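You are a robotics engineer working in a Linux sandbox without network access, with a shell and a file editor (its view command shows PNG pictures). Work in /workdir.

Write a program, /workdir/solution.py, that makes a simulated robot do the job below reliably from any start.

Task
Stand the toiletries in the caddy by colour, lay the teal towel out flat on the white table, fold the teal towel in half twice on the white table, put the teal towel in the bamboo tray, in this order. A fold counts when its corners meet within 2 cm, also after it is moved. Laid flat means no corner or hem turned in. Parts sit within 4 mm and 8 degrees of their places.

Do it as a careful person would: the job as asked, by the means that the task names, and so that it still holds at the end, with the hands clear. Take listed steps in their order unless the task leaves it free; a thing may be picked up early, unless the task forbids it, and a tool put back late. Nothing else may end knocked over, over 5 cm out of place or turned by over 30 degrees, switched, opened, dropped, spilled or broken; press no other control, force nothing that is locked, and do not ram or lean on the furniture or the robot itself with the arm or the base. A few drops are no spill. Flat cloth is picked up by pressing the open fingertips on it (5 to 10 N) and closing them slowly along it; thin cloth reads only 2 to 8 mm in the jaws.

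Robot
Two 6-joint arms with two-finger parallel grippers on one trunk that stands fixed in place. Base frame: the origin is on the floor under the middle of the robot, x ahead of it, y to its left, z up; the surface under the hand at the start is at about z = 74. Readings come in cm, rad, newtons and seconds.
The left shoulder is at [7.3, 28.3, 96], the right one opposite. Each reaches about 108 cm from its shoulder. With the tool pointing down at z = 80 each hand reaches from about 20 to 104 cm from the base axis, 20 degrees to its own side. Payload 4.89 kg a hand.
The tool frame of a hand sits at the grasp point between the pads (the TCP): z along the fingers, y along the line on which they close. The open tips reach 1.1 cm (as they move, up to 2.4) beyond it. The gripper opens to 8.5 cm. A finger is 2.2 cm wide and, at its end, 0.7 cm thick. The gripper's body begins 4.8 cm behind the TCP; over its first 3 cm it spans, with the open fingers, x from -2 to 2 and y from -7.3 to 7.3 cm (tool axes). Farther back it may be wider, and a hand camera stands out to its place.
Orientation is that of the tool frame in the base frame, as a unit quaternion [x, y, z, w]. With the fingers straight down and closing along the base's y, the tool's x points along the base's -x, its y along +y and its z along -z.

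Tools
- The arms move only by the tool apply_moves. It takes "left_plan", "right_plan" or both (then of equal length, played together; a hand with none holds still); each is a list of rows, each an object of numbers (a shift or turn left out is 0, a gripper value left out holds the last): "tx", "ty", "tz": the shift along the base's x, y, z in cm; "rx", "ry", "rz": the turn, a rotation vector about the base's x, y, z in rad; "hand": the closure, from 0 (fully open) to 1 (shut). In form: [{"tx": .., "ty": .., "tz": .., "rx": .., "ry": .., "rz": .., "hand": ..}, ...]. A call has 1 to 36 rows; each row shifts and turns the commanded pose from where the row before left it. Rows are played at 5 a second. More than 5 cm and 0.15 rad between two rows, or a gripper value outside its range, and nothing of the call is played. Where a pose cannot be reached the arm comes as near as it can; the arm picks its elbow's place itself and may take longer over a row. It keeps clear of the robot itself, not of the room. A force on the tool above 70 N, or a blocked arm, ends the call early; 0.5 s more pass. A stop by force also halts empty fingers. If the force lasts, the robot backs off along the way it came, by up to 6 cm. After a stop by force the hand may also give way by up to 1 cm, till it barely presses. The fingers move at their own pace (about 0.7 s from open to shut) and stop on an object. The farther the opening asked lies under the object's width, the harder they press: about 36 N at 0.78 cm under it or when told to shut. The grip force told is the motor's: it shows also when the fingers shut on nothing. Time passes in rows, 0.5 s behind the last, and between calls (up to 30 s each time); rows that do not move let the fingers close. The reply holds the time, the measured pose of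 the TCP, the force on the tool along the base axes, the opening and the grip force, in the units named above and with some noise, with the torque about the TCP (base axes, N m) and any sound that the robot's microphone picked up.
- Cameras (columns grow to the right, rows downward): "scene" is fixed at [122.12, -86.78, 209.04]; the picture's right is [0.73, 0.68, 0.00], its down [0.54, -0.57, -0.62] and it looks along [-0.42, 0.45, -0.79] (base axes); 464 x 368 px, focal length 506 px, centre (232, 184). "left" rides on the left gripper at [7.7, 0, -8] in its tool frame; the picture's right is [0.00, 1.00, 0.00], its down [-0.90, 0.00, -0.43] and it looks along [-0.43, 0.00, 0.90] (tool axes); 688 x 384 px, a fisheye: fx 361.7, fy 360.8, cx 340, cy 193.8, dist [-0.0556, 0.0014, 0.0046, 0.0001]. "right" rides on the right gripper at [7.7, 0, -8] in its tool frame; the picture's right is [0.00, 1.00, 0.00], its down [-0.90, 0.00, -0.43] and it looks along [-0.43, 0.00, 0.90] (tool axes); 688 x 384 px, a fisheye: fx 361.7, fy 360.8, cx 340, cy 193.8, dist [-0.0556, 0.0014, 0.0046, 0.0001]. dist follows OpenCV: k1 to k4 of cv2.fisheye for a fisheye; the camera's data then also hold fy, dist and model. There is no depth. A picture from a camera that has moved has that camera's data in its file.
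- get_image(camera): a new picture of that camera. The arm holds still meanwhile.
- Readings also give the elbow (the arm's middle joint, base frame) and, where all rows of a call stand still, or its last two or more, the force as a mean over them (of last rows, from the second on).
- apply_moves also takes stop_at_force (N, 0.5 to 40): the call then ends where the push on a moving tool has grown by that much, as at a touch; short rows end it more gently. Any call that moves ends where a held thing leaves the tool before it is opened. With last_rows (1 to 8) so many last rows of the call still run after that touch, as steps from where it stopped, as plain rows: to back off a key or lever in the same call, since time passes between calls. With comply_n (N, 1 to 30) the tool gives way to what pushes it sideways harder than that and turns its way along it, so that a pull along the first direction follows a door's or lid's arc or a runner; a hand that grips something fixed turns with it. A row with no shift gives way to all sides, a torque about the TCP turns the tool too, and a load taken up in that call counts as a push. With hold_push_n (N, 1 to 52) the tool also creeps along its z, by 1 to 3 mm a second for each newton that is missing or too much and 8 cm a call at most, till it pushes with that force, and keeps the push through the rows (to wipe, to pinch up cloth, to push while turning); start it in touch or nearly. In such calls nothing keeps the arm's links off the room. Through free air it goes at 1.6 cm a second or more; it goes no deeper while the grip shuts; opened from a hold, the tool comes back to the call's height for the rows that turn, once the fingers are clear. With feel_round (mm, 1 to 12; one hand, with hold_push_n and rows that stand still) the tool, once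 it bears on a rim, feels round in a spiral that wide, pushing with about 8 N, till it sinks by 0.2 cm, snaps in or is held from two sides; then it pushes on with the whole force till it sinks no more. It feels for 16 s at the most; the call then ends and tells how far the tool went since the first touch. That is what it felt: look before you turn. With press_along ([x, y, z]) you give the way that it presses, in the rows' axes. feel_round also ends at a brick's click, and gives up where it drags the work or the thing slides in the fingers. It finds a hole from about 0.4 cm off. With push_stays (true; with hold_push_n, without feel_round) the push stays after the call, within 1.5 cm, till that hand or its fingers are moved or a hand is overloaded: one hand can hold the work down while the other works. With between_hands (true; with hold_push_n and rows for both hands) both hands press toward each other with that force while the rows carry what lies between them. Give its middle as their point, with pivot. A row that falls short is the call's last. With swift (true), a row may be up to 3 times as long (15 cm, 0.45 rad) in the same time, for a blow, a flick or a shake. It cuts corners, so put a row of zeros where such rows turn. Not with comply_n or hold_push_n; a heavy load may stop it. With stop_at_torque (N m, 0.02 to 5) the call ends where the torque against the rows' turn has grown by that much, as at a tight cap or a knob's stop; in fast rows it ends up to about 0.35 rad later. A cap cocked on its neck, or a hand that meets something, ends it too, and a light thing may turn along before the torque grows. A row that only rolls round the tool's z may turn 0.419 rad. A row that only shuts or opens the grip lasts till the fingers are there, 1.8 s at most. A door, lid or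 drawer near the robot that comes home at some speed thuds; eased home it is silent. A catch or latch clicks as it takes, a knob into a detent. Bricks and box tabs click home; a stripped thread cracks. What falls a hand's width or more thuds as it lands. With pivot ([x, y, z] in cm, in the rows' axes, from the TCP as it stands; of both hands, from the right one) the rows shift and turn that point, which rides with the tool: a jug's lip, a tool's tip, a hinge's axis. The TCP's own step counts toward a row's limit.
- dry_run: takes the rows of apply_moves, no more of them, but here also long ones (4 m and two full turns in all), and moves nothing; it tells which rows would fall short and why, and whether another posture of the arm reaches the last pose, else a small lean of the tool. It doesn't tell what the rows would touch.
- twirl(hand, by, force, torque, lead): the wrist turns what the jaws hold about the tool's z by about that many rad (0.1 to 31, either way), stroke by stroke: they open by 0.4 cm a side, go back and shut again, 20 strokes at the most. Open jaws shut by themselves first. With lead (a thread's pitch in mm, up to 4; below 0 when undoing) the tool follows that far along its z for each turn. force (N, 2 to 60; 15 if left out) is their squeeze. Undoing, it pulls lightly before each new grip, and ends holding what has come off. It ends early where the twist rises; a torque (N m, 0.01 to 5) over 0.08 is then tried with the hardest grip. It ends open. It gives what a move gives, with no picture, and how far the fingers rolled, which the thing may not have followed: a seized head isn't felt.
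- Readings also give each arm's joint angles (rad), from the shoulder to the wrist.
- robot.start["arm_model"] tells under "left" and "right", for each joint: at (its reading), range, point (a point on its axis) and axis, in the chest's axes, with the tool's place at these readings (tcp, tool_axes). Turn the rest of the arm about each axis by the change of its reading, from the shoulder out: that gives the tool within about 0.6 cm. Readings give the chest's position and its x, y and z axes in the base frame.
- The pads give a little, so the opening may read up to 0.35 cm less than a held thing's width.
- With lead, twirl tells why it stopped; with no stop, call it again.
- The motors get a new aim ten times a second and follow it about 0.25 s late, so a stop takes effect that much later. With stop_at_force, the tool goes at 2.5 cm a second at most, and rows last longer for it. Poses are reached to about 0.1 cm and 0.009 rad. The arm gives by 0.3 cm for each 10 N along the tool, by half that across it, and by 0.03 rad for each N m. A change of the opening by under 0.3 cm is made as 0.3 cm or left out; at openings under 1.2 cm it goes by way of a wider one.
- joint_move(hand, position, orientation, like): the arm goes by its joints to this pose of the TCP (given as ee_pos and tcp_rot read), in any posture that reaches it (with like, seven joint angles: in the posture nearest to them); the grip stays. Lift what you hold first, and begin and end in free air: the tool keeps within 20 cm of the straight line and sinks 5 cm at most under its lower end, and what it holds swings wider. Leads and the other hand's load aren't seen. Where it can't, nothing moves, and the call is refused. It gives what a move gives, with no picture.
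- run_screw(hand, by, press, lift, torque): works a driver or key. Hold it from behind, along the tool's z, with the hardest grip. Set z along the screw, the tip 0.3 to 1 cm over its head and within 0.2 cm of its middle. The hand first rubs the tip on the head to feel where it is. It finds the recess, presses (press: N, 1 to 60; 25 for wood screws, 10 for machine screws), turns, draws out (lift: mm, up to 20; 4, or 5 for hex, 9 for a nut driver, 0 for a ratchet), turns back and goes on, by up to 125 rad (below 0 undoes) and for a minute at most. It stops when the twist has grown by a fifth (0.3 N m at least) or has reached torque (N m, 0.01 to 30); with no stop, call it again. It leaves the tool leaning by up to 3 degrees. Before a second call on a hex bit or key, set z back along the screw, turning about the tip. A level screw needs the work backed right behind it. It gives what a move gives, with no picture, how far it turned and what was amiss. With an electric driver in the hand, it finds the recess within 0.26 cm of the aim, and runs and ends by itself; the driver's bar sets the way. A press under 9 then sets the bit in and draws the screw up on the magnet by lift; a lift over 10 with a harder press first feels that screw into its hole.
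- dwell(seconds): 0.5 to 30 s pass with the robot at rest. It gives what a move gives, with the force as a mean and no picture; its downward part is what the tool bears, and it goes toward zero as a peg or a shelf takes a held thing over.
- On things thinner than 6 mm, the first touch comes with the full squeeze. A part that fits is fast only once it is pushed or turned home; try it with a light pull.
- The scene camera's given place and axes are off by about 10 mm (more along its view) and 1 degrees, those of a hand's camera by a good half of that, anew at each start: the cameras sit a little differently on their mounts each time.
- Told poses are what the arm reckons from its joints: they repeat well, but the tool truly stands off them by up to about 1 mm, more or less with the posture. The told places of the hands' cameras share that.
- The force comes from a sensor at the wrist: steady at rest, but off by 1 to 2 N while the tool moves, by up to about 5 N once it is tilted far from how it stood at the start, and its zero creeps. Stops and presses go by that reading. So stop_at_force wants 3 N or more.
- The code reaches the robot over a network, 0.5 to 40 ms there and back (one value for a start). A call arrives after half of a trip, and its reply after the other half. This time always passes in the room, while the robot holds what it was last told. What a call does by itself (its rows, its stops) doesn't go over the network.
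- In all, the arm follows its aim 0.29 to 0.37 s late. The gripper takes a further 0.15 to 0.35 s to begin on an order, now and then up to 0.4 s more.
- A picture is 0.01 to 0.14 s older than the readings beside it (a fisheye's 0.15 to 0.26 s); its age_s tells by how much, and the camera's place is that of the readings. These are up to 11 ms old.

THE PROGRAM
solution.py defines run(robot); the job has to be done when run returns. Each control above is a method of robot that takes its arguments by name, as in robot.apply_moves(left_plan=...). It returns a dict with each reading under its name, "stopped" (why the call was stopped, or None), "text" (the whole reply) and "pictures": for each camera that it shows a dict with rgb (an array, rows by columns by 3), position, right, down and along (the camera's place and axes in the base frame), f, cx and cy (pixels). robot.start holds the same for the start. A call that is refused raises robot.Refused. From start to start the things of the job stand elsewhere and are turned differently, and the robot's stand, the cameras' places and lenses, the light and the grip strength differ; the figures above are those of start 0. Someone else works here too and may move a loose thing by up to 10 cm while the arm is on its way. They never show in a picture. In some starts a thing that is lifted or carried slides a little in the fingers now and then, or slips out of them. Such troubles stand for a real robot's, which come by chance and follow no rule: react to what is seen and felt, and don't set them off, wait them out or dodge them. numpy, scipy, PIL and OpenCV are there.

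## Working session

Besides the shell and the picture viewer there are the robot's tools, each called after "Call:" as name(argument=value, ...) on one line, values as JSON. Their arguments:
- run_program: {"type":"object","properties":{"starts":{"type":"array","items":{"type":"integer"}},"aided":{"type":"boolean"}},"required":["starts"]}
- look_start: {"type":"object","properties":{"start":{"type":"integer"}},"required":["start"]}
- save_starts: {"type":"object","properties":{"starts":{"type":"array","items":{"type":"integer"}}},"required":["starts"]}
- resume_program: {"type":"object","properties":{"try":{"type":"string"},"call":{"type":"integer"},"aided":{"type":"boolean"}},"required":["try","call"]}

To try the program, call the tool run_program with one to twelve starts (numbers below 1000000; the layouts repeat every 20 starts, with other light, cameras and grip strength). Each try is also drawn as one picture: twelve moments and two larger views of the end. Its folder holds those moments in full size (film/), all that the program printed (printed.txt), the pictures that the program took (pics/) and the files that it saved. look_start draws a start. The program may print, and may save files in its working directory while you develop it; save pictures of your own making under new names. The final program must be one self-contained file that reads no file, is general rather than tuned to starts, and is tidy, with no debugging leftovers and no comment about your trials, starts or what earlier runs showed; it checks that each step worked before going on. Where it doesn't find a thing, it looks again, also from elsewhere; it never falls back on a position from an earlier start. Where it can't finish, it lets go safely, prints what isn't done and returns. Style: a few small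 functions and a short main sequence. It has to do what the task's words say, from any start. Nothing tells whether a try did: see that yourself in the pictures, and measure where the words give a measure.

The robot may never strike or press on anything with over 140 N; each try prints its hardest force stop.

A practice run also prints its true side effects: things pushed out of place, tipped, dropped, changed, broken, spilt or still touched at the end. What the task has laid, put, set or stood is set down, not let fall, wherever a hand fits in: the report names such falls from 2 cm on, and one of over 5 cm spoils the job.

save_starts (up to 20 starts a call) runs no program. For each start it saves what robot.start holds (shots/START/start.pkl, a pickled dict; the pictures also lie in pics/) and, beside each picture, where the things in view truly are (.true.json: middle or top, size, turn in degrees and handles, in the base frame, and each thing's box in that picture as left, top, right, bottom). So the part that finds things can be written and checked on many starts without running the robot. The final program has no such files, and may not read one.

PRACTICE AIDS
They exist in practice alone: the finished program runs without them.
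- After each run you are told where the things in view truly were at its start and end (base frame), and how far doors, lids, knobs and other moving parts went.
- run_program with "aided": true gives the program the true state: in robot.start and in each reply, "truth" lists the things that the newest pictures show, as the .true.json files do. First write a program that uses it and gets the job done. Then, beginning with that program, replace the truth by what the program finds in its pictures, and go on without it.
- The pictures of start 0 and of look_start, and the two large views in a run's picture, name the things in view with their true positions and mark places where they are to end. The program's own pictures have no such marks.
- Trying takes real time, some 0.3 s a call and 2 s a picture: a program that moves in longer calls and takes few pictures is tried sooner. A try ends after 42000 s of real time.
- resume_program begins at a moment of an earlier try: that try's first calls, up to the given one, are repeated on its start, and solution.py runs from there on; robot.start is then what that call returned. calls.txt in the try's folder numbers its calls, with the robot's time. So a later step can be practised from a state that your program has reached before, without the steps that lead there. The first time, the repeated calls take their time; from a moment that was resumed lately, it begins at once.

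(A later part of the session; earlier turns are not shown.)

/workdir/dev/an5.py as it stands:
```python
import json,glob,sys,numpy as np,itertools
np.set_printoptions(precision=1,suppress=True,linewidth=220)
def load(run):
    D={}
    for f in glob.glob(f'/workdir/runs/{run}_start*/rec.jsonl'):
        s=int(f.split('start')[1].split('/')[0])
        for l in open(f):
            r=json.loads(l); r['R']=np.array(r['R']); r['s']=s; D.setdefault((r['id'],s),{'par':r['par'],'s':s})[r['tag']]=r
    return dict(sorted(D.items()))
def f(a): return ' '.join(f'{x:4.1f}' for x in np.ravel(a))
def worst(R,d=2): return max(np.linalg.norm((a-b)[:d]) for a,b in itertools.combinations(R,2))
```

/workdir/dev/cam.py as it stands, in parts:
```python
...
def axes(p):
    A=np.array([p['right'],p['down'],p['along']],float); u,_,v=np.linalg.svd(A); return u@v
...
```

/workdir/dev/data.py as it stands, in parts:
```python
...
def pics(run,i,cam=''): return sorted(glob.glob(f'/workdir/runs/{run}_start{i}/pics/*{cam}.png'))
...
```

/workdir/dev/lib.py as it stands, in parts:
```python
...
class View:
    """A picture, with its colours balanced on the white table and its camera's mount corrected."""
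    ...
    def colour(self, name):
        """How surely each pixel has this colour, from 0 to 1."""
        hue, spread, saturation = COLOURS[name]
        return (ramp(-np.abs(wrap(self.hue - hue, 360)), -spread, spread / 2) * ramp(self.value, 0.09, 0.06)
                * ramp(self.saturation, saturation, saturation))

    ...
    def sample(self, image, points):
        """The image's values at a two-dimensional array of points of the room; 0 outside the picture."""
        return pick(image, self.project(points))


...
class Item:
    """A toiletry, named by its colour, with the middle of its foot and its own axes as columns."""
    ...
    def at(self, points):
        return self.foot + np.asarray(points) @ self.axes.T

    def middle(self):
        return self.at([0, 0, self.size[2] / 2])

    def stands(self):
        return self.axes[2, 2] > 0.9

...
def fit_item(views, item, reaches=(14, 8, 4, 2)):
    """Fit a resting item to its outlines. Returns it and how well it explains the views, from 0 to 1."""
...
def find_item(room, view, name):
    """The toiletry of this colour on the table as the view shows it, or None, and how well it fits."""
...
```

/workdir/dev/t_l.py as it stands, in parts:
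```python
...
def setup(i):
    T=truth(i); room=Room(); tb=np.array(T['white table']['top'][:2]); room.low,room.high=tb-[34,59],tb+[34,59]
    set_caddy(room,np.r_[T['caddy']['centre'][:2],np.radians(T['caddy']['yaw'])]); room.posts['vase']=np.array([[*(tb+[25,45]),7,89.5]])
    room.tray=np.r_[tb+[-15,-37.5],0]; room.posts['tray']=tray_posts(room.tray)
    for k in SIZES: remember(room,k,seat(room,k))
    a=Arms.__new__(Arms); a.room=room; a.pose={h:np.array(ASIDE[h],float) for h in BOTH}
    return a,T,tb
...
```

View /workdir/dev/m.png

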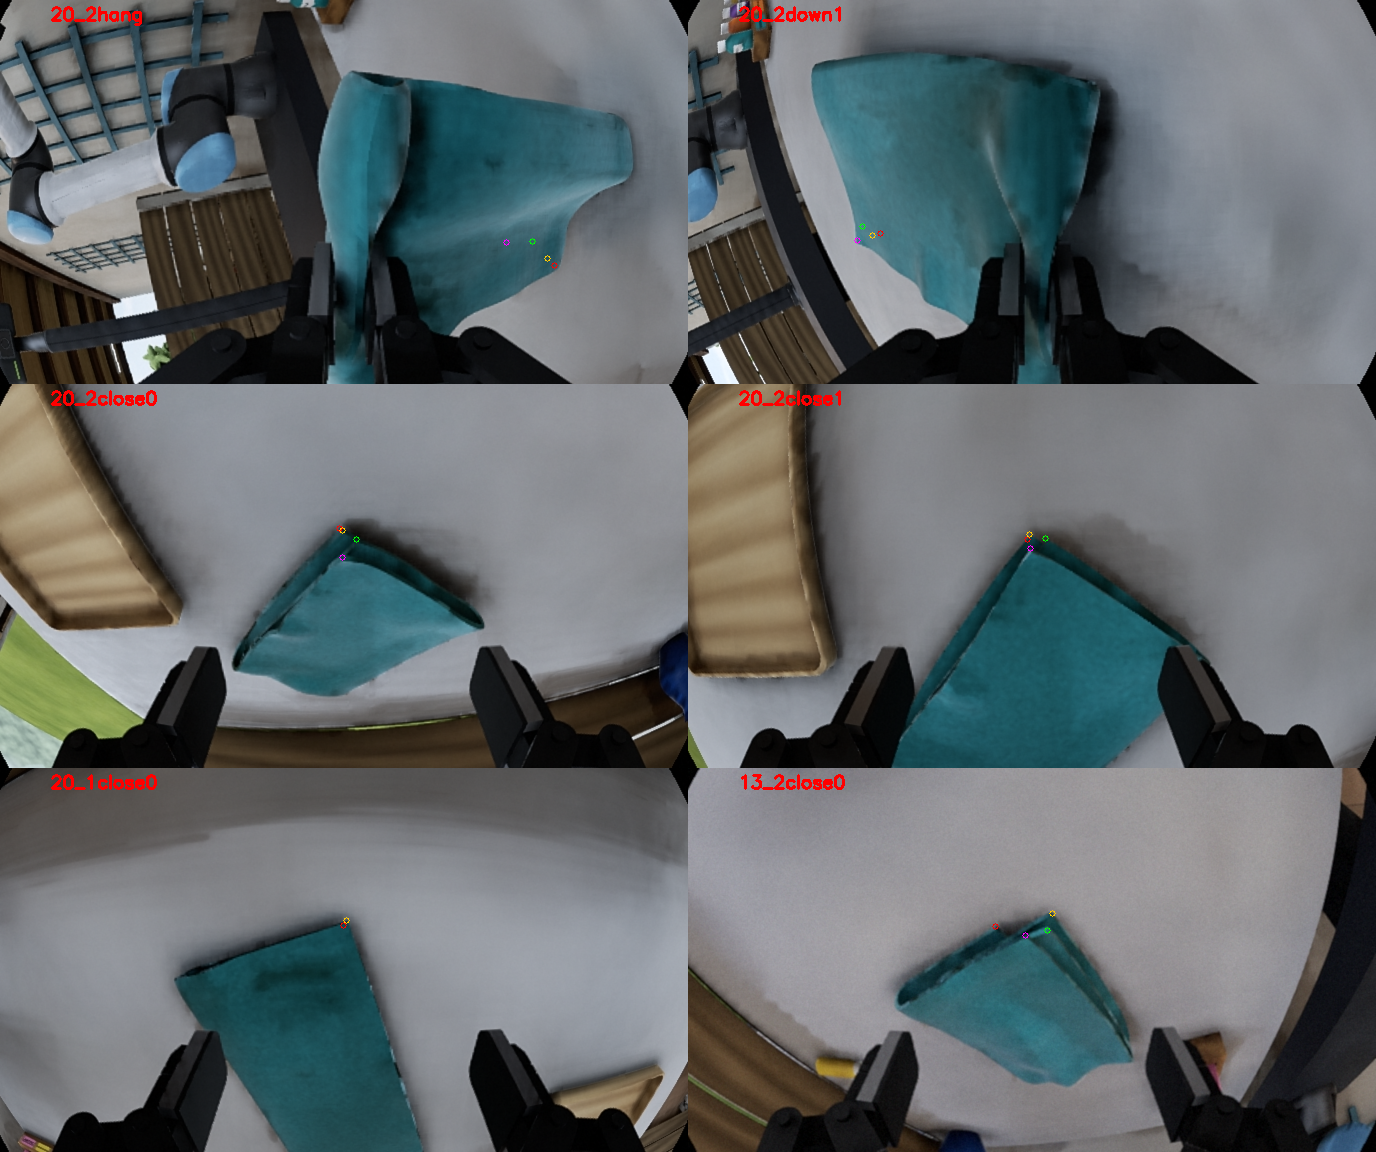

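```bash
cd /workdir; sed -n '/^def fold_a/,/^def run/p' dev/main_x5.py | cut -c1-260; python - <<'E'
import sys; sys.path.insert(0,'dev')
from an5 import *
D=load('013')
for (i,s),d in list(D.items())[:36]:
    if '2done' in d:
        P=d['par']; print(i,s,{k:v for k,v in P.items() if '1' not in k and '3' not in k}.values(),f(d['2done']['R'][1:,0]),'|',f(d['2done']['R'][1:,1]),'|',f(d['2done']['R'][:,2]), d['2done']['top'])
print(P)
E
```

```text
def fold_a(arms, cloth, closed, two, P):
    inset, opening = P['grip2']; plans = []; reach = inset + opening / 2 + 0.3; hem = hem_corners(cloth, closed); room = arms.room
    for a, b in (hem, hem[::-1]):
        u = unit(heading(b - a)); n = turned(u, np.pi / 2); n *= np.sign(n @ closed); grips = []
        for lat in ((1.8, 17.5) if two else (P['lat'],)):
            p, q = a + inset * u + lat * n, b - reach * u + lat * n
            s = np.array([0, 0.03, 0.25, 0.45, 0.55, 0.75, 0.9, 1])
            z = LOW + 1.3 * s + 0.9 * np.minimum(s, 1 - s) * norm(q - p) + 1.5 * (s > 0) * (s < 0.4)
            grips.append(variants(lifted(p + s[:, None] * (q - p), z), heading(n)))
        goal = room.tray[:2] - (22 if two else 31) * unit(run_in(room, two))
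        plans += [(sum(abs(w[0, 4]) for w in ways.values()) + 0.1 * u @ unit(heading(goal - b)), ways, u, n, b) for ways in assign(arms, grips, opening)[:1]]
    if not plans: return None
    _, ways, u, n, b = min(plans, key=lambda p: p[0]); hands = list(ways)
    if 'teal towel' in _S['T']:
        o = _X['order']; C = towel_truth()[:, :2]
        if norm(C[o[0]] - b) > norm(C[o[2]] - b): o = o[2:] + o[:2]
        _X.update(order=[o[0], o[1], o[3], o[2]], u=heading(u), v=-np.sign(turned(u, np.pi / 2) @ n)); rec('2before', hem=np.array(hem), b=b)
    if not pinch(arms, cloth, {h: ways[h][0] for h in hands}, opening, 8, 40): return False
    DEBUG(arms, 'pinched', hands)
    arms.move({h: ways[h][2:5] for h in hands}, step=2.5)
    arms.move({h: ways[h][5:] for h in hands}, step=1.5); DEBUG(arms, 'down', hands)
    sweep(arms, hands, u, P['open2'], P['z2'], P['open2'] / 2 + reach + 1.5, P['roll'] * (not two)); DEBUG(arms, 'swept', hands)
    spot = b - 1.3 * u + 1.3 * n
    for ways in assign(arms, [variants([[*spot, LOW], [*spot, HOVER]], heading(u))], 0)[:1]:
        (h, w), = ways.items(); arms.travel({k: w[1] if k == h else ASIDE[k] for k in BOTH}, floor=HOVER + 3, width=0)
        arms.move({h: [raised(w[0], 4.5)]}); arms.move({h: [w[0]]}, step=0.5, stop_at_force=8); arms.move({h: [w[1]]}, step=2)
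    return -u
def drag(arms, cloth, closed, across, P):
    room = arms.room; style, inset, opening = P['grip3']
    tray = find_tray(room, [arms.inspect(RIGHT, lifted(room.tray[:2], TABLE_Z), 40)]); room.tray = room.tray if tray is None else tray
    c = box(cloth); k = max(range(4), key=lambda k: unit(heading(c[k - 1] + c[k] - c[k - 2] - c[k - 3])) @ closed)
    front, back = (c[k - 1] + c[k]) / 2, (c[k - 2] + c[k - 3]) / 2; h0 = heading(front - back); length = norm(front - back); arm = 0.7 * length - inset
    h2 = run_in(room, across); half = TRAY_SIZE[across] / 2
    t0 = front - 0.7 * length * unit(h0); t1 = room.tray[:2] - (half + 3 + 0.7 * length) * unit(h2)
    h1 = h0 + wrap(heading(t1 - t0) - h0) * (norm(t1 - t0) > 3); h2 = h1 + wrap(h2 - h1); goal = room.tray[:2] + (length / 2 - inset) * unit(h2)
    z = P['z3']; pts = [[*(t0 + arm * unit(h0)), LOW + 1, h0]] + [[*(t0 + arm * unit(a)), z, a] for a in np.linspace(h0, h1, 9)] + [[*(t1 + arm * unit(a)), z, a] for a in np.linspace(h1, h2, 9)]
    over = max(z, 81)
    pts += [[*(t1 + (arm + 1) * unit(h2)), over, h2], [*(goal - 4 * unit(h2)), over, h2], [*goal, 77.5, h2]]; pts = np.array(pts)
    best = None
    for flip in (0, 1, -1, 2, -2):
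        way = lifted(pts + [0, 0, 0, flip * np.pi + np.pi / 2 * (style == 'long')], 0); gap = min(arms.clearance({RIGHT: way}, 2, ASIDE), 2) - 0.01 * np.abs(way[:, 3]).max()
        if best is None or gap > best[0]: best = gap, way
    gap, way = best; log('   dragplan', round(gap, 1), way[[0, 9, 18, -1]].round(1).tolist())
    if gap < 0.3: return None
    _X['u'] = h0 + np.pi
    if 'teal towel' in _S['T']: rec('3before', turns=[h1 - h0, h2 - h1])
    if not pinch(arms, cloth, {RIGHT: way[0]}, opening, 9, 70): return False
    DEBUG(arms, 'pinched', [RIGHT]); arms.move({RIGHT: way[1:19]}, step=2.0); _X['u'] = h2 + np.pi; DEBUG(arms, 'runin', [RIGHT])
    arms.move({RIGHT: way[19:]}, step=1.5); DEBUG(arms, 'in', [RIGHT])
    release(arms, [RIGHT], opening, (0, 0) if P['smooth3'] else None)
    return unit(h2)
def params(i):
    pick = lambda j, opts: opts[np.random.default_rng(j).permutation(36)[i % 36] % len(opts)]
    return dict(X=pick(0, (0, 0, 1)), shift=0.6, sq1=pick(1, (0, 75.4, 75.8)), grip2=pick(2, ((3.4, 5.4), (2.9, 4.4))), lat=pick(3, (3.5, 6.5)), open2=pick(4, (2.5, 5.5)), z2=pick(5, (76.0, 76.5)), roll=pick(6, (0, 0.35)),
                grip3=pick(7, (('lat', 2, 4.6), ('lat', 2, 6.5), ('lat', 4, 6), ('long', 2.2, 5))), z3=pick(8, (78, 78, 84)), smooth3=pick(9, (0, 1)))
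def cycle(arms, i):
    let_go_at = np.zeros((0, 2)); P = params(i); _X.update(on=False, id=i, par=P); log('PAR', i, P)
    for tries in range(9):
        cloth = see_towel(arms); r = cloth.rectangle(); log('SEEN', _S['T']['teal towel']['lies_open'], None if r is None else sides(r))
        if r is not None and (np.sort(sides(r)) > np.repeat(TOWEL, 2) - 1.0 - 0.8 * (tries > 3)).all(): break
        let_go_at = spread(arms, cloth, let_go_at, tries)
    else: return
    u = None
    for f, z in ((1, 74.7), (2, 75.2), (3, 75.7)):
        _X['on'] = str(f)
        for _ in range(2):
            v = fold_b(arms, cloth, TOWEL[P['X']], P) if f == 1 else (fold_a if f == 2 else drag)(arms, cloth, u, P['X'], P)
            cloth = see_towel(arms, z); rec(f'{f}done' if v is not False and v is not None else f'{f}failed', area=round(cloth.area), box=sides(box(cloth)).round(1))
            if v is not False: break
        if v is None or v is False: return
        u = v
def run(robot):
0 12 dict_values([0, 0.6, [3.4, 5.4], 3.5, 2.5, 76.5, 0])  0.3  1.6  0.0 |  0.6 -1.0 -1.2 | -1.7 -0.3 -0.9  1.0 77.9
1 13 dict_values([0, 0.6, [2.9, 4.4], 6.5, 5.5, 76.5, 0.35]) -0.0  0.7 -0.4 |  1.6  0.9  0.7 |  0.3  0.7  1.5  2.0 77.5
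2 14 dict_values([0, 0.6, [3.4, 5.4], 3.5, 5.5, 76.0, 0.35])  0.3 -3.1 -4.9 |  1.1  2.7  2.2 |  0.3  0.7  4.2  3.2 78.7
3 15 dict_values([1, 0.6, [3.4, 5.4], 3.5, 2.5, 76.0, 0.35])  0.0  1.0 -1.0 |  0.7  0.2 -0.2 |  0.3  0.8  1.0  2.2 77.6
4 16 dict_values([0, 0.6, [2.9, 4.4], 6.5, 2.5, 76.5, 0])  0.7  0.7 -0.4 | -2.7  0.1  0.3 |  0.4  0.8  1.0  1.6 77.1
5 17 dict_values([0, 0.6, [3.4, 5.4], 3.5, 2.5, 76.5, 0.35])  0.5 -5.7 -7.3 |  0.8  0.9  0.0 |  0.3  0.7  3.9  2.8 79.7
6 18 dict_values([1, 0.6, [2.9, 4.4], 6.5, 2.5, 76.0, 0.35])  0.0 -4.8 -6.1 |  0.7  0.8 -0.2 |  0.3  0.9  4.3  3.4 78.7
7 19 dict_values([1, 0.6, [3.4, 5.4], 6.5, 5.5, 76.0, 0.35]) -1.1 -7.6 -16.6 |  1.1 -0.1 -9.6 |  0.3  0.3  2.1  0.5 79.5
8 8 dict_values([1, 0.6, [2.9, 4.4], 6.5, 5.5, 76.5, 0.35]) -0.4 -16.4 -6.4 |  1.0 -12.9 -0.2 |  0.3  0.5  0.3  2.3 79.0
9 9 dict_values([0, 0.6, [3.4, 5.4], 3.5, 5.5, 76.5, 0]) -0.1  1.4 -0.4 |  0.9 -1.0 -0.7 |  0.3  0.7  0.9  2.0 77.6
10 10 dict_values([0, 0.6, [3.4, 5.4], 3.5, 5.5, 76.0, 0])  0.1 -7.2 -8.5 | -2.5 -3.3 -0.4 |  0.3  1.4  4.4  2.7 80.0
11 11 dict_values([0, 0.6, [3.4, 5.4], 3.5, 2.5, 76.5, 0])  0.1 -2.8 -4.7 |  1.0  1.1 -0.1 |  0.3  0.8  3.2  2.8 80.1
12 12 dict_values([0, 0.6, [2.9, 4.4], 3.5, 5.5, 76.5, 0]) -0.1  1.4 -0.2 |  0.5 -0.7 -1.6 |  0.3  0.8  1.4  2.2 77.7
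13 13 dict_values([0, 0.6, [2.9, 4.4], 6.5, 5.5, 76.0, 0])  0.1  1.4 -0.3 |  0.6  0.1 -0.4 |  0.3  0.8  1.5  2.1 77.6
14 14 dict_values([0, 0.6, [3.4, 5.4], 3.5, 2.5, 76.0, 0])  0.1  2.3 -0.1 |  1.3 -0.4 -1.0 |  0.3  0.8  0.6  2.0 78.3
16 16 dict_values([1, 0.6, [3.4, 5.4], 6.5, 2.5, 76.5, 0]) -0.2 -7.5 -7.7 | -2.0 -1.4  0.6 |  0.3  0.9  3.3  2.2 79.7
17 17 dict_values([0, 0.6, [3.4, 5.4], 6.5, 2.5, 76.0, 0]) -0.0  2.5  1.1 |  1.2  1.6  1.5 |  0.3  0.7  0.3  1.7 76.9
18 18 dict_values([1, 0.6, [2.9, 4.4], 6.5, 5.5, 76.5, 0.35])  0.1  2.5  0.7 | -2.0 -2.4 -0.3 |  0.8  0.9  0.3  1.3 77.6
19 19 dict_values([0, 0.6, [3.4, 5.4], 6.5, 5.5, 76.5, 0.35]) -0.2  1.0 -1.0 |  1.2  0.9  1.0 |  0.3  0.8  1.3  2.0 77.7
20 8 dict_values([1, 0.6, [3.4, 5.4], 3.5, 5.5, 76.0, 0]) -0.8 -3.3 -14.5 |  0.6 -2.1 -18.0 |  0.4  0.7  2.2  0.4 80.2
21 9 dict_values([0, 0.6, [2.9, 4.4], 6.5, 5.5, 76.5, 0.35])  0.1  0.5 -18.7 |  1.4  0.8 -8.7 |  0.3  0.5  1.4  2.8 79.3
22 10 dict_values([1, 0.6, [2.9, 4.4], 3.5, 2.5, 76.5, 0])  0.2 -2.5 -5.0 |  0.8  0.8 -0.1 |  0.4  1.2  4.5  4.3 78.5
24 12 dict_values([0, 0.6, [3.4, 5.4], 3.5, 5.5, 76.5, 0])  0.1  2.1 -0.3 |  0.9 -0.1 -0.2 |  0.3  1.2  1.3  2.8 78.1
25 13 dict_values([1, 0.6, [2.9, 4.4], 3.5, 2.5, 76.0, 0]) -2.0  1.6 -21.6 |  0.6 -1.2 -11.7 |  0.3  0.8  0.3  0.6 78.8
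26 14 dict_values([1, 0.6, [2.9, 4.4], 6.5, 2.5, 76.0, 0.35])  2.1  2.9  3.0 | -1.7  0.3 -0.4 |  0.3  0.3  0.5  1.3 77.3
27 15 dict_values([0, 0.6, [2.9, 4.4], 3.5, 2.5, 76.0, 0.35])  0.0 -4.9 -19.6 |  1.1  1.1  6.3 |  0.3  0.6  2.5  0.3 78.7
28 16 dict_values([1, 0.6, [2.9, 4.4], 3.5, 5.5, 76.5, 0.35]) -0.0  2.3  0.6 |  0.5  0.6  0.0 |  0.3  0.8  0.3  1.9 77.1
29 17 dict_values([0, 0.6, [2.9, 4.4], 6.5, 5.5, 76.0, 0.35])  0.7  1.7  0.4 |  0.6  0.6 -0.6 |  0.3  0.8  1.2  2.0 78.1
30 18 dict_values([0, 0.6, [3.4, 5.4], 6.5, 5.5, 76.0, 0]) -0.4  2.3  1.5 |  1.1  0.0 -0.8 |  0.3  0.3  1.3  1.9 79.4
31 19 dict_values([0, 0.6, [2.9, 4.4], 3.5, 2.5, 76.0, 0.35]) -0.2  1.2 -1.7 |  1.4 -0.7  0.3 |  0.3  1.1  1.0  2.2 78.6
32 8 dict_values([1, 0.6, [2.9, 4.4], 3.5, 2.5, 76.5, 0])  0.3  2.6  0.9 |  0.8  0.6 -0.3 |  0.3  0.8  0.3  1.9 77.2
33 9 dict_values([0, 0.6, [3.4, 5.4], 6.5, 5.5, 76.5, 0.35]) -0.1  2.0  0.2 |  1.2  0.5  0.1 |  0.3  0.8  0.8  2.0 79.1
34 10 dict_values([0, 0.6, [3.4, 5.4], 6.5, 2.5, 76.0, 0.35]) -0.1 -5.6 -8.4 |  0.5  1.2  0.5 |  0.2  0.8  3.8  2.8 79.6
35 11 dict_values([0, 0.6, [2.9, 4.4], 6.5, 2.5, 76.0, 0.35])  0.0  2.5  0.6 |  0.5 -0.7 -1.1 |  0.3  0.9  0.6  2.0 77.1
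{'X': 0, 'shift': 0.6, 'sq1': 75.4, 'grip2': [2.9, 4.4], 'lat': 6.5, 'open2': 2.5, 'z2': 76.0, 'roll': 0.35, 'grip3': ['long', 2.2, 5], 'z3': 84, 'smooth3': 1}
```

```bash
cd /workdir; grep -n -i -E "yellow|tilt|TROUBLE|stopped" runs/014_start21/log.txt | head -30 | cut -c1-220; cat runs/014_start21/printed.txt | head; grep -c lies runs/*_start*/log.txt | grep -v ':0'; grep -n "def " dev/main_x[1-4].py | cut -c1-120
```

```text
19:107/156 yellow [-0.07 -0.02  0.  ] gap 1.6 [63.13 41.08 78.2  -1.57  0.2   0.  ] [34.04 14.73 79.   -1.57  0.2   0.  ] 2.8
22:115/169 !! stopped stopped in row 12 (left hand): the held thing left the tool; the commanded pose is now the measured one
50:224/338    both 0.73 False [-0.03  0.01 -0.  ] tilt90
51:224/338 yellow lies [-0.03  0.01 -0.  ] tilt90 gap 1.6 [55.62 44.72 74.8   1.76 -0.3   0.  ] [55.  10.  74.8  1.5 -0.3  0. ]
52:228/347    over 0.7 [-0.    0.06 -0.  ] tilt90
54:243/377    both 0.6 False [-0.19 -2.04 -0.  ] tilt90
55:243/377 yellow lies [-0.19 -2.04 -0.  ] tilt90 gap 1.6 [54.77  9.46 75.14 -1.64  0.8   0.  ] [70.   10.   77.4  -1.5  -0.77  0.  ]
56:247/384    over 0.55 [-0.13 -1.77 -0.  ] tilt90
58:266/418    both 0.27 True [ 0.96 -0.67  0.  ] tilt180
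59:270/425    both -0.29 True [ 0.49 -0.49  0.  ] tilt180
60:274/431    both 0.03 True [ 0.07 -1.25  0.  ] tilt180
61:274/431    both -0.27 True [ 0.59 -0.96  0.  ] tilt180
62:286/444    both 0.28 True [ 1.22 -1.13  0.  ] tilt180
63:290/451    both -0.26 True [ 0.95 -1.2   0.  ] tilt180
64:294/456    both 0.06 True [ 0.63 -0.92  0.  ] tilt180
65:294/456    both 0.03 True [ 0.73 -0.99  0.  ] tilt180
66:306/469    both 0.35 True [1.3  0.89 0.  ] tilt180
67:310/476    both -0.29 True [1.13 0.83 0.  ] tilt180
68:314/482    both -0.31 True [1.14 0.81 0.  ] tilt180
69:322/490 TROUBLE the yellow toiletry is not to be seen
76:346/521    both 0.3 True [ 0.9  -0.64  0.  ] tilt180
77:350/528    both -0.29 True [ 0.44 -0.48  0.  ] tilt180
78:354/534    both 0.01 True [ 0.11 -1.21  0.  ] tilt180
79:354/534    both -0.09 True [ 0.48 -1.07  0.  ] tilt180
80:366/546    both 0.29 True [ 1.23 -1.11  0.  ] tilt180
81:370/553    both -0.29 True [ 1.28 -1.16  0.  ] tilt180
82:374/559    both 0.01 True [ 0.65 -0.93  0.  ] tilt180
83:374/559    both -0.12 True [ 1.09 -0.95  0.  ] tilt180
84:386/572    both 0.38 True [1.34 0.9  0.  ] tilt180
85:390/579    both -0.29 True [1.19 0.97 0.  ] tilt180
runs/007_start0/log.txt:5
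runs/007_start1/log.txt:3
runs/007_start10/log.txt:1
runs/007_start11/log.txt:4
runs/007_start2/log.txt:5
runs/007_start3/log.txt:5
runs/007_start4/log.txt:4
runs/007_start5/log.txt:5
runs/007_start6/log.txt:2
runs/007_start7/log.txt:5
runs/007_start8/log.txt:1
runs/007_start9/log.txt:5
runs/011_start10/log.txt:3
runs/011_start12/log.txt:2
runs/011_start14/log.txt:4
runs/011_start16/log.txt:3
runs/011_start18/log.txt:9
runs/011_start19/log.txt:2
runs/011_start8/log.txt:1
runs/011_start9/log.txt:1
runs/012_start1/log.txt:1
runs/013_start18/log.txt:3
runs/014_start21/log.txt:2
runs/014_start27/log.txt:1
dev/main_x1.py:2:def which():
dev/main_x1.py:5:def tt(arms, tag, pics=True):
dev/main_x1.py:13:def grab(arms, grips, opening=PINCH):
dev/main_x1.py:22:def out_dir(C, k):
dev/main_x1.py:26:def lay(arms, hands, yaws, span, hang, breadth):
dev/main_x1.py:35:def pair(arms, C, a, b, probe):
dev/main_x1.py:52:def fold(arms, src, dst, style):
dev/main_x1.py:68:def run(robot):
dev/main_x2.py:1:def tc(arms):
dev/main_x2.py:5:def run(robot):
dev/main_x3.py:3:def which():
dev/main_x3.py:6:def tlog(tag, cloth=None):
dev/main_x3.py:9:def plan_fold(arms, corners, length, two, inset, reach, peak):
dev/main_x3.py:25:def fold(arms, cloth, corners, length, two, inset, opening, force):
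dev/main_x3.py:38:def to_tray(arms, cloth, corners, opens, inset, opening, force, smooth):
dev/main_x3.py:56:def box(cloth):
dev/main_x3.py:62:def run(robot):
dev/main_x4.py:2:def which():
dev/main_x4.py:6:def rel():
dev/main_x4.py:9:def DEBUG(arms, tag, hands):
dev/main_x4.py:13:def tlog(tag, cloth):
dev/main_x4.py:16:def box(cloth):
dev/main_x4.py:20:def frame_of(corners, length):
dev/main_x4.py:24:def fold_b(arms, cloth, length, two, opening, force):
dev/main_x4.py:33:def fold_a(arms, cloth, length, two, inset, opening, force):
dev/main_x4.py:55:def carry(arms, cloth, closed, style, tray, opening, force):
dev/main_x4.py:83:def cycle(arms, k):
dev/main_x4.py:103:def run(robot):
```

```bash
cd /workdir; sed -n 236,248p runs/014_start21/calls.txt | cut -c1-150; ls runs/014_start21/pics | wc -l; ls runs/014_start21/pics | sed -n 1,12p; grep -n "^[0-9/]* cal" runs/014_start21/log.txt; cat dev/t_l.py | head -40; cat dev/data.py dev/mont.py | head -50
```

```text
236 368.5 s dry_run
237 371.1 s apply_moves
238 372.2 s dwell
239 372.2 s get_image
240 372.4 s dry_run
241 375.6 s apply_moves
242 376.7 s dwell
243 376.7 s get_image
244 378.8 s dry_run
245 382.5 s apply_moves
246 383.6 s dwell
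247 383.6 s get_image
248 388.0 s apply_moves
502
000_left.json
000_left.png
000_right.json
000_right.png
000_scene.json
000_scene.png
003_left.json
003_left.png
005_right.json
005_right.png
009_left.json
009_left.png
1:28/28 cal right [-0.02 -0.15 -0.93] [-0.13 -0.16 -0.6 ] [187, 180, 188, 188] [-0.04 -0.01  0.46]
2:50/53 cal left [0.12 0.02 0.32] [ 0.28 -0.06  0.58] [188, 178, 188, 176, 148] [-0.09  0.    0.31]
from lib import *
from data import *
import time
np.set_printoptions(precision=1,suppress=True,linewidth=200)
def setup(i):
    T=truth(i); room=Room(); tb=np.array(T['white table']['top'][:2]); room.low,room.high=tb-[34,59],tb+[34,59]
    set_caddy(room,np.r_[T['caddy']['centre'][:2],np.radians(T['caddy']['yaw'])]); room.posts['vase']=np.array([[*(tb+[25,45]),7,89.5]])
    room.tray=np.r_[tb+[-15,-37.5],0]; room.posts['tray']=tray_posts(room.tray)
    for k in SIZES: remember(room,k,seat(room,k))
    a=Arms.__new__(Arms); a.room=room; a.pose={h:np.array(ASIDE[h],float) for h in BOTH}
    return a,T,tb
if __name__=='__main__':
  for i in (0,7,10):
    a,T,tb=setup(i); c=np.array(T['teal towel']['own_corners'][2]); t0=time.time()
    a.pose[RIGHT]=np.r_[c[:2],75,0.7,0]
    w=lay_ways(a,[RIGHT],[0],0,45,18); print(i,tb,w and w[RIGHT][[1,-1]].round(1).tolist(),round(time.time()-t0,1))
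    for L,H in ((25,38),(40,23)):
      for sg in (1,-1):
        t0=time.time(); a.pose={LEFT:np.array([60,tb[1]-8+L/2,95,.7*sg,0]),RIGHT:np.array([60,tb[1]-8-L/2,95,-.7*sg,0])}
        w=lay_ways(a,BOTH[::sg],[np.pi/4+(sg<0)*np.pi,-np.pi/4+(sg<0)*np.pi],L-3.3,H,L); print('   ',L,sg,w and {h[0]:x[[1,-1]].round(1).tolist() for h,x in w.items()},round(time.time()-t0,1))
import glob, json, numpy as np, cv2
def load(path):
    d=json.load(open(path[:-4]+'.json')); d={k:(np.array(v) if isinstance(v,list) else v) for k,v in d.items()}
    d['rgb']=cv2.imread(path)[:,:,::-1].copy(); return d
def truth(i):
    T={}
    for c in ('scene','left','right'):
        for t in json.load(open(f'/workdir/shots/{i%20}/pics/000_{c}.true.json'))['things']: T.setdefault(t['name'],{}).update(t)
    return T
def pics(run,i,cam=''): return sorted(glob.glob(f'/workdir/runs/{run}_start{i}/pics/*{cam}.png'))
NAMES={'teal':'shampoo miniature','orange':'shower gel miniature','purple':'lotion miniature','yellow':'after-sun miniature','pink':'wrapped soap'}
import sys, cv2, numpy as np, os
def mont(files, out, cols=2, scale=1.0, label=True):
    ims=[]
    for f in files:
        im=cv2.imread(f) if isinstance(f,str) else f
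        if scale!=1: im=cv2.resize(im,None,fx=scale,fy=scale,interpolation=cv2.INTER_AREA if scale<1 else cv2.INTER_CUBIC)
        if label and isinstance(f,str):
            cv2.putText(im,os.path.basename(f)[:-4],(3,14),0,0.5,(0,0,0),3); cv2.putText(im,os.path.basename(f)[:-4],(3,14),0,0.5,(0,255,255),1)
        ims.append(im)
    H=max(i.shape[0] for i in ims); W=max(i.shape[1] for i in ims)
    rows=(len(ims)+cols-1)//cols
    M=np.zeros((rows*H,cols*W,3),np.uint8)
    for k,i in enumerate(ims): M[k//cols*H:k//cols*H+i.shape[0],k%cols*W:k%cols*W+i.shape[1]]=i
    cv2.imwrite(out,M)
if __name__=='__main__':
    mont(sys.argv[4:],sys.argv[1],int(sys.argv[2]),float(sys.argv[3]))
```

```bash
cd /workdir; P=runs/014_start21/pics; python dev/mont.py dev/m.png 2 0.9 $P/239_left.png $P/243_left.png $P/266_left.png $P/270_left.png
```

```text
[ WARN:0@0.019] global loadsave.cpp:275 findDecoder imread_('runs/014_start21/pics/243_left.png'): can't open/read file: check file path/integrity
Traceback (most recent call last):
  File "/workdir/dev/mont.py", line 16, in <module>
    mont(sys.argv[4:],sys.argv[1],int(sys.argv[2]),float(sys.argv[3]))
    ~~~~^^^^^^^^^^^^^^^^^^^^^^^^^^^^^^^^^^^^^^^^^^^^^^^^^^^^^^^^^^^^^^
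  File "/workdir/dev/mont.py", line 6, in mont
    if scale!=1: im=cv2.resize(im,None,fx=scale,fy=scale,interpolation=cv2.INTER_AREA if scale<1 else cv2.INTER_CUBIC)
                    ~~~~~~~~~~^^^^^^^^^^^^^^^^^^^^^^^^^^^^^^^^^^^^^^^^^^^^^^^^^^^^^^^^^^^^^^^^^^^^^^^^^^^^^^^^^^^^^^^^
cv2.error: OpenCV(4.12.0) /io/opencv/modules/imgproc/src/resize.cpp:4208: error: (-215:Assertion failed) !ssize.empty() in function 'resize'
```

View /workdir/dev/m.png

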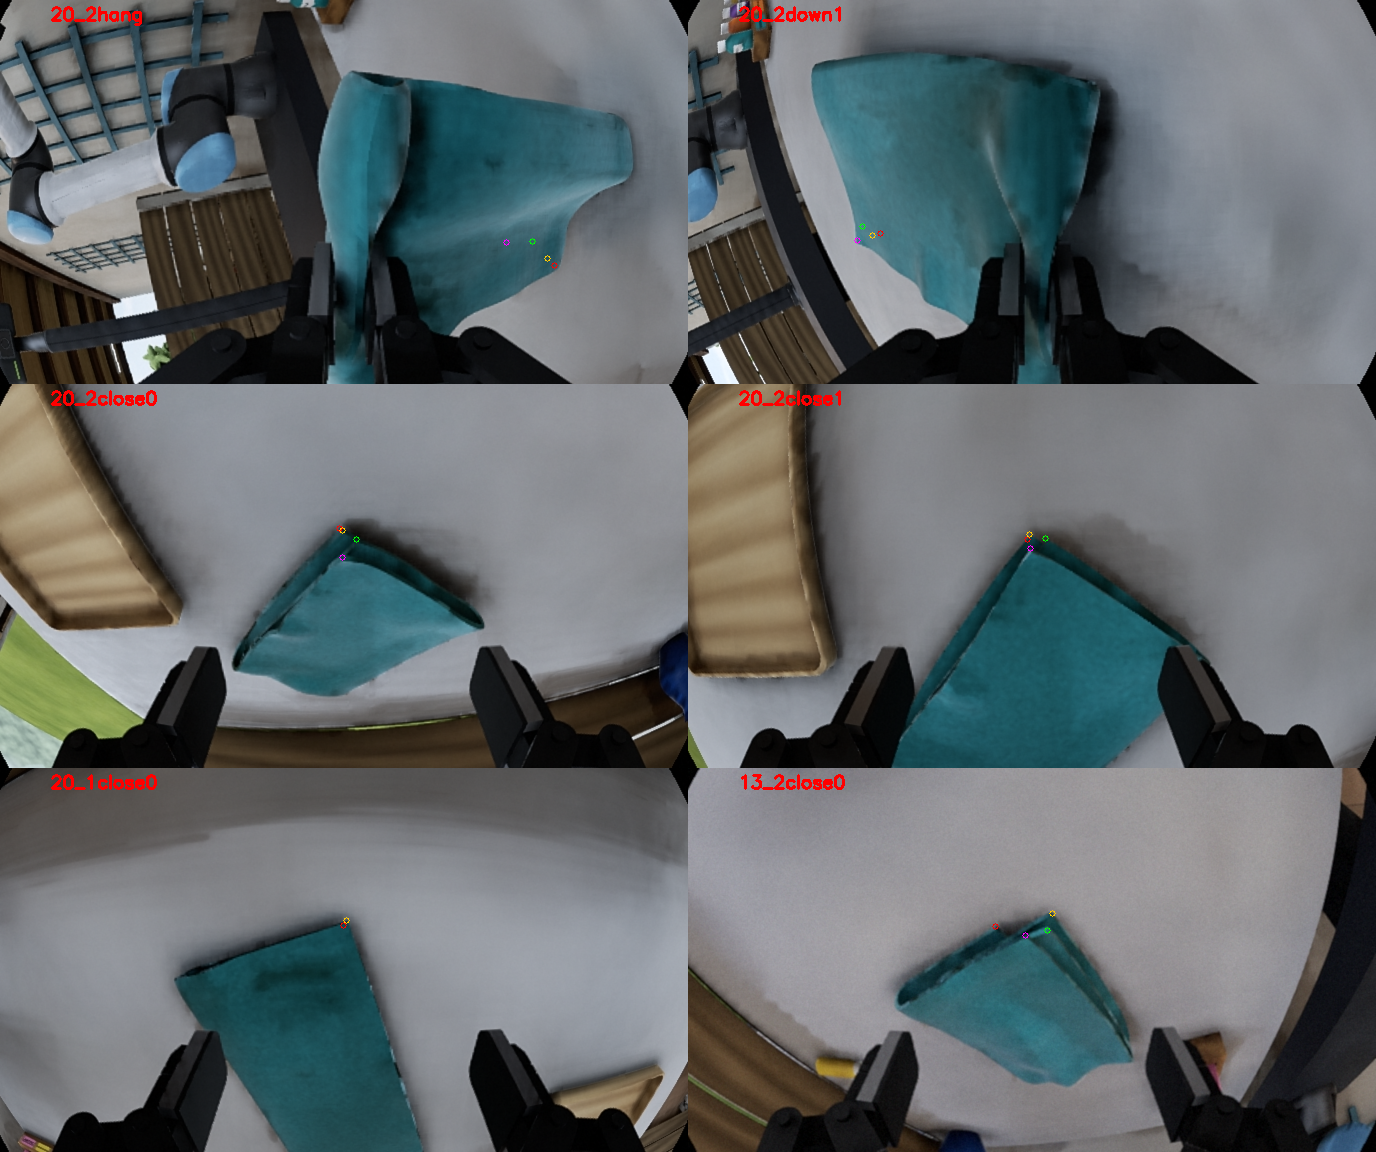

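```bash
cd /workdir; P=runs/014_start21/pics; ls $P | grep png | sed -n '/^2[2-7]/p' | tr '\n' ' '; F=$(ls $P/2[3-4]?_left.png | tail -3); python dev/mont.py dev/m.png 3 0.75 $F
```

```text
224_left.png 228_left.png 235_left.png 239_left.png 251_left.png 255_left.png 260_left.png 264_left.png 276_left.png 
```

```bash
cd /workdir; P=runs/014_start21/pics; python - <<'E'
import cv2,numpy as np
P='runs/014_start21/pics/'
ims=[cv2.resize(cv2.imread(P+f'{k}_left.png')[30:280,200:490],None,fx=1.5,fy=1.5) for k in (239,260,264)]
cv2.imwrite('dev/m.png',np.hstack(ims))
E
```

```text
(no output)
```

View /workdir/dev/m.png

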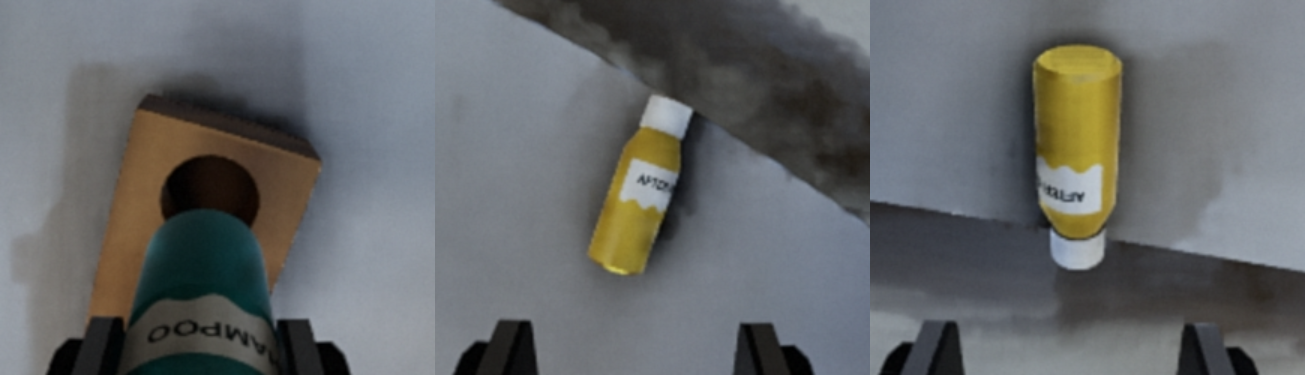

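```bash
cd /workdir/dev; cat > t_e.py <<'E'
from lib import *
import lib
from data import *
from t_l import setup
a,T,tb=setup(21); room=a.room
mount=np.r_[0.12,0.02,0.32,np.radians([0.28,-0.06,0.58])]
def flipped(it): return Item(it.name, it.at([0,0,0.8*it.size[2]]), it.axes*[1,-1,-1])
for p in pics('014',21,'left'):
    k=int(p.split('/')[-1].split('_')[0])
    if not 255<k<335: continue
    v=View(load(p),mount); it,s=find_item(room,v,'yellow')
    if it is None: print(k,None); continue
    f,s2=fit_item([v],flipped(it)) if not it.stands() else (it,0)
    cap=lambda i: v.sample(v.rgb.min(2), i.at([[[0,0,z*i.size[2]] for z in (0.88,0.92,0.96)]])+[0,0,0.7]).mean()
    print(k,it.stands(),it.middle().round(1),it.axes[:,2].round(1),round(s,2),round(cap(it),2),'flip',f.middle().round(1),round(s2,2),round(cap(f),2))
E
python t_e.py
```

```text
260 False [55.5 45.4 75.4] [-0.2  1.   0. ] 0.69 1.29 flip [55.8 43.9 75.4] 0.65 0.7
264 False [55.5 45.6 75.4] [-0.2  1.   0. ] 0.62 1.21 flip [55.9 43.6 75.4] 0.44 0.53
276 False [54.9 10.7 75.4] [0.1 1.  0. ] 0.63 1.19 flip [54.7  8.9 75.4] 0.57 0.8
280 False [54.7  8.7 75.4] [-0.1 -1.   0. ] 0.59 0.94 flip [54.8 10.3 75.4] 0.69 1.14
285 False [54.9 10.7 75.4] [0.1 1.  0. ] 0.68 1.26 flip [54.8  8.9 75.4] 0.55 0.82
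297 None
301 True [70.9  9.5 78.2] [0. 0. 1.] 0.86 0.59 flip [70.9  9.5 78.2] 0 0.59
305 None
310 None
314 True [70.   8.9 78.2] [0. 0. 1.] 0.32 0.73 flip [70.   8.9 78.2] 0 0.73
318 None
322 True [71.1  9.1 78.2] [0. 0. 1.] 0.88 0.8 flip [71.1  9.1 78.2] 0 0.8
326 None
331 None
```

```bash
cd /workdir/dev; cat > t_e2.py <<'E'
from lib import *
from data import *
from t_l import setup
import re
def flipped(it): return Item(it.name, it.at([0,0,0.8*it.size[2]]), it.axes*[1,-1,-1])
R=[]
for run,i in (('007',0),('007',2),('007',4),('007',7),('011',18),('011',14)):
    a,T,tb=setup(i); room=a.room
    for p in pics(run,i,'left')[12:140:2]:
        v=View(load(p))
        for n in ('yellow','teal','orange','purple'):
            if (v.colour(n)>.5).sum()<1500: continue
            it,s=find_item(room,v,n)
            if it is None or it.stands() or s<0.45: continue
            f,s2=fit_item([v],flipped(it))
            cap=lambda i: v.sample(v.rgb.min(2), i.at([[[0,0,z*i.size[2]] for z in (0.88,0.92,0.96)]])+[0,0,0.7]).mean()
            R.append((s+.08-s2,cap(it)-cap(f)))
            if R[-1][0]<0.05 or R[-1][1]<0.15: print(run,i,p[-13:],n,np.round(R[-1],2))
R=np.array(R); print(len(R),R.mean(0),R.std(0))
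E
time python t_e2.py 2>&1 | tail -30
```

```text
/workdir/dev/t_e2.py:19: RuntimeWarning: Mean of empty slice.
  R=np.array(R); print(len(R),R.mean(0),R.std(0))
numpy/_core/_methods.py:144: RuntimeWarning: invalid value encountered in scalar divide
  ret = ret.dtype.type(ret / rcount)
numpy/_core/_methods.py:222: RuntimeWarning: Degrees of freedom <= 0 for slice
  ret = _var(a, axis=axis, dtype=dtype, out=out, ddof=ddof,
numpy/_core/_methods.py:180: RuntimeWarning: invalid value encountered in divide
  arrmean = um.true_divide(arrmean, div, out=arrmean,
numpy/_core/_methods.py:214: RuntimeWarning: invalid value encountered in scalar divide
  ret = ret.dtype.type(ret / rcount)
0 nan nan
real	0m0.479s
user	0m0.621s
sys	0m0.042s
```

```bash
cd /workdir; for d in runs/007_start0 runs/011_start18 runs/013_start18 runs/014_start27; do echo $d $(ls $d/pics 2>/dev/null| wc -l); done; df -h . | tail -1; cd dev; sed -i "s/(('007',0).*14)):/(('013',18),('014',27),('012',1)):/; s/\[12:140:2\]/[12:100]/" t_e2.py; python t_e2.py 2>&1 | tail; grep lies ../runs/013_start18/log.txt ../runs/014_start27/log.txt | cut -c1-100
```

```text
runs/007_start0 0
runs/011_start18 0
runs/013_start18 0
runs/014_start27 344
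/dev/vda        252G  2.5G   79G   4% /
014 27 /189_left.png yellow [ 0.  -0.1]
014 27 /205_left.png yellow [0.  0.3]
014 27 /225_left.png yellow [0.  0.2]
7 [0.1 0.3] [0.1 0.2]
../runs/013_start18/log.txt:245/372 purple lies [-0.04 -0.02  0.  ] tilt90 gap 1.6 [72.72  7.11 74.9
../runs/013_start18/log.txt:264/403 purple lies [ 0.06 -0.03  0.  ] tilt90 gap 1.6 [55.88 14.66 75.1
../runs/013_start18/log.txt:301/466 purple lies [-0.01  0.06  0.  ] tilt90 gap 1.6 [61.38 22.77 75.1
../runs/014_start27/log.txt:238/357 yellow lies [ 0.11  0.02 -0.  ] tilt90 gap 1.55 [38.81 31.39 75.
```

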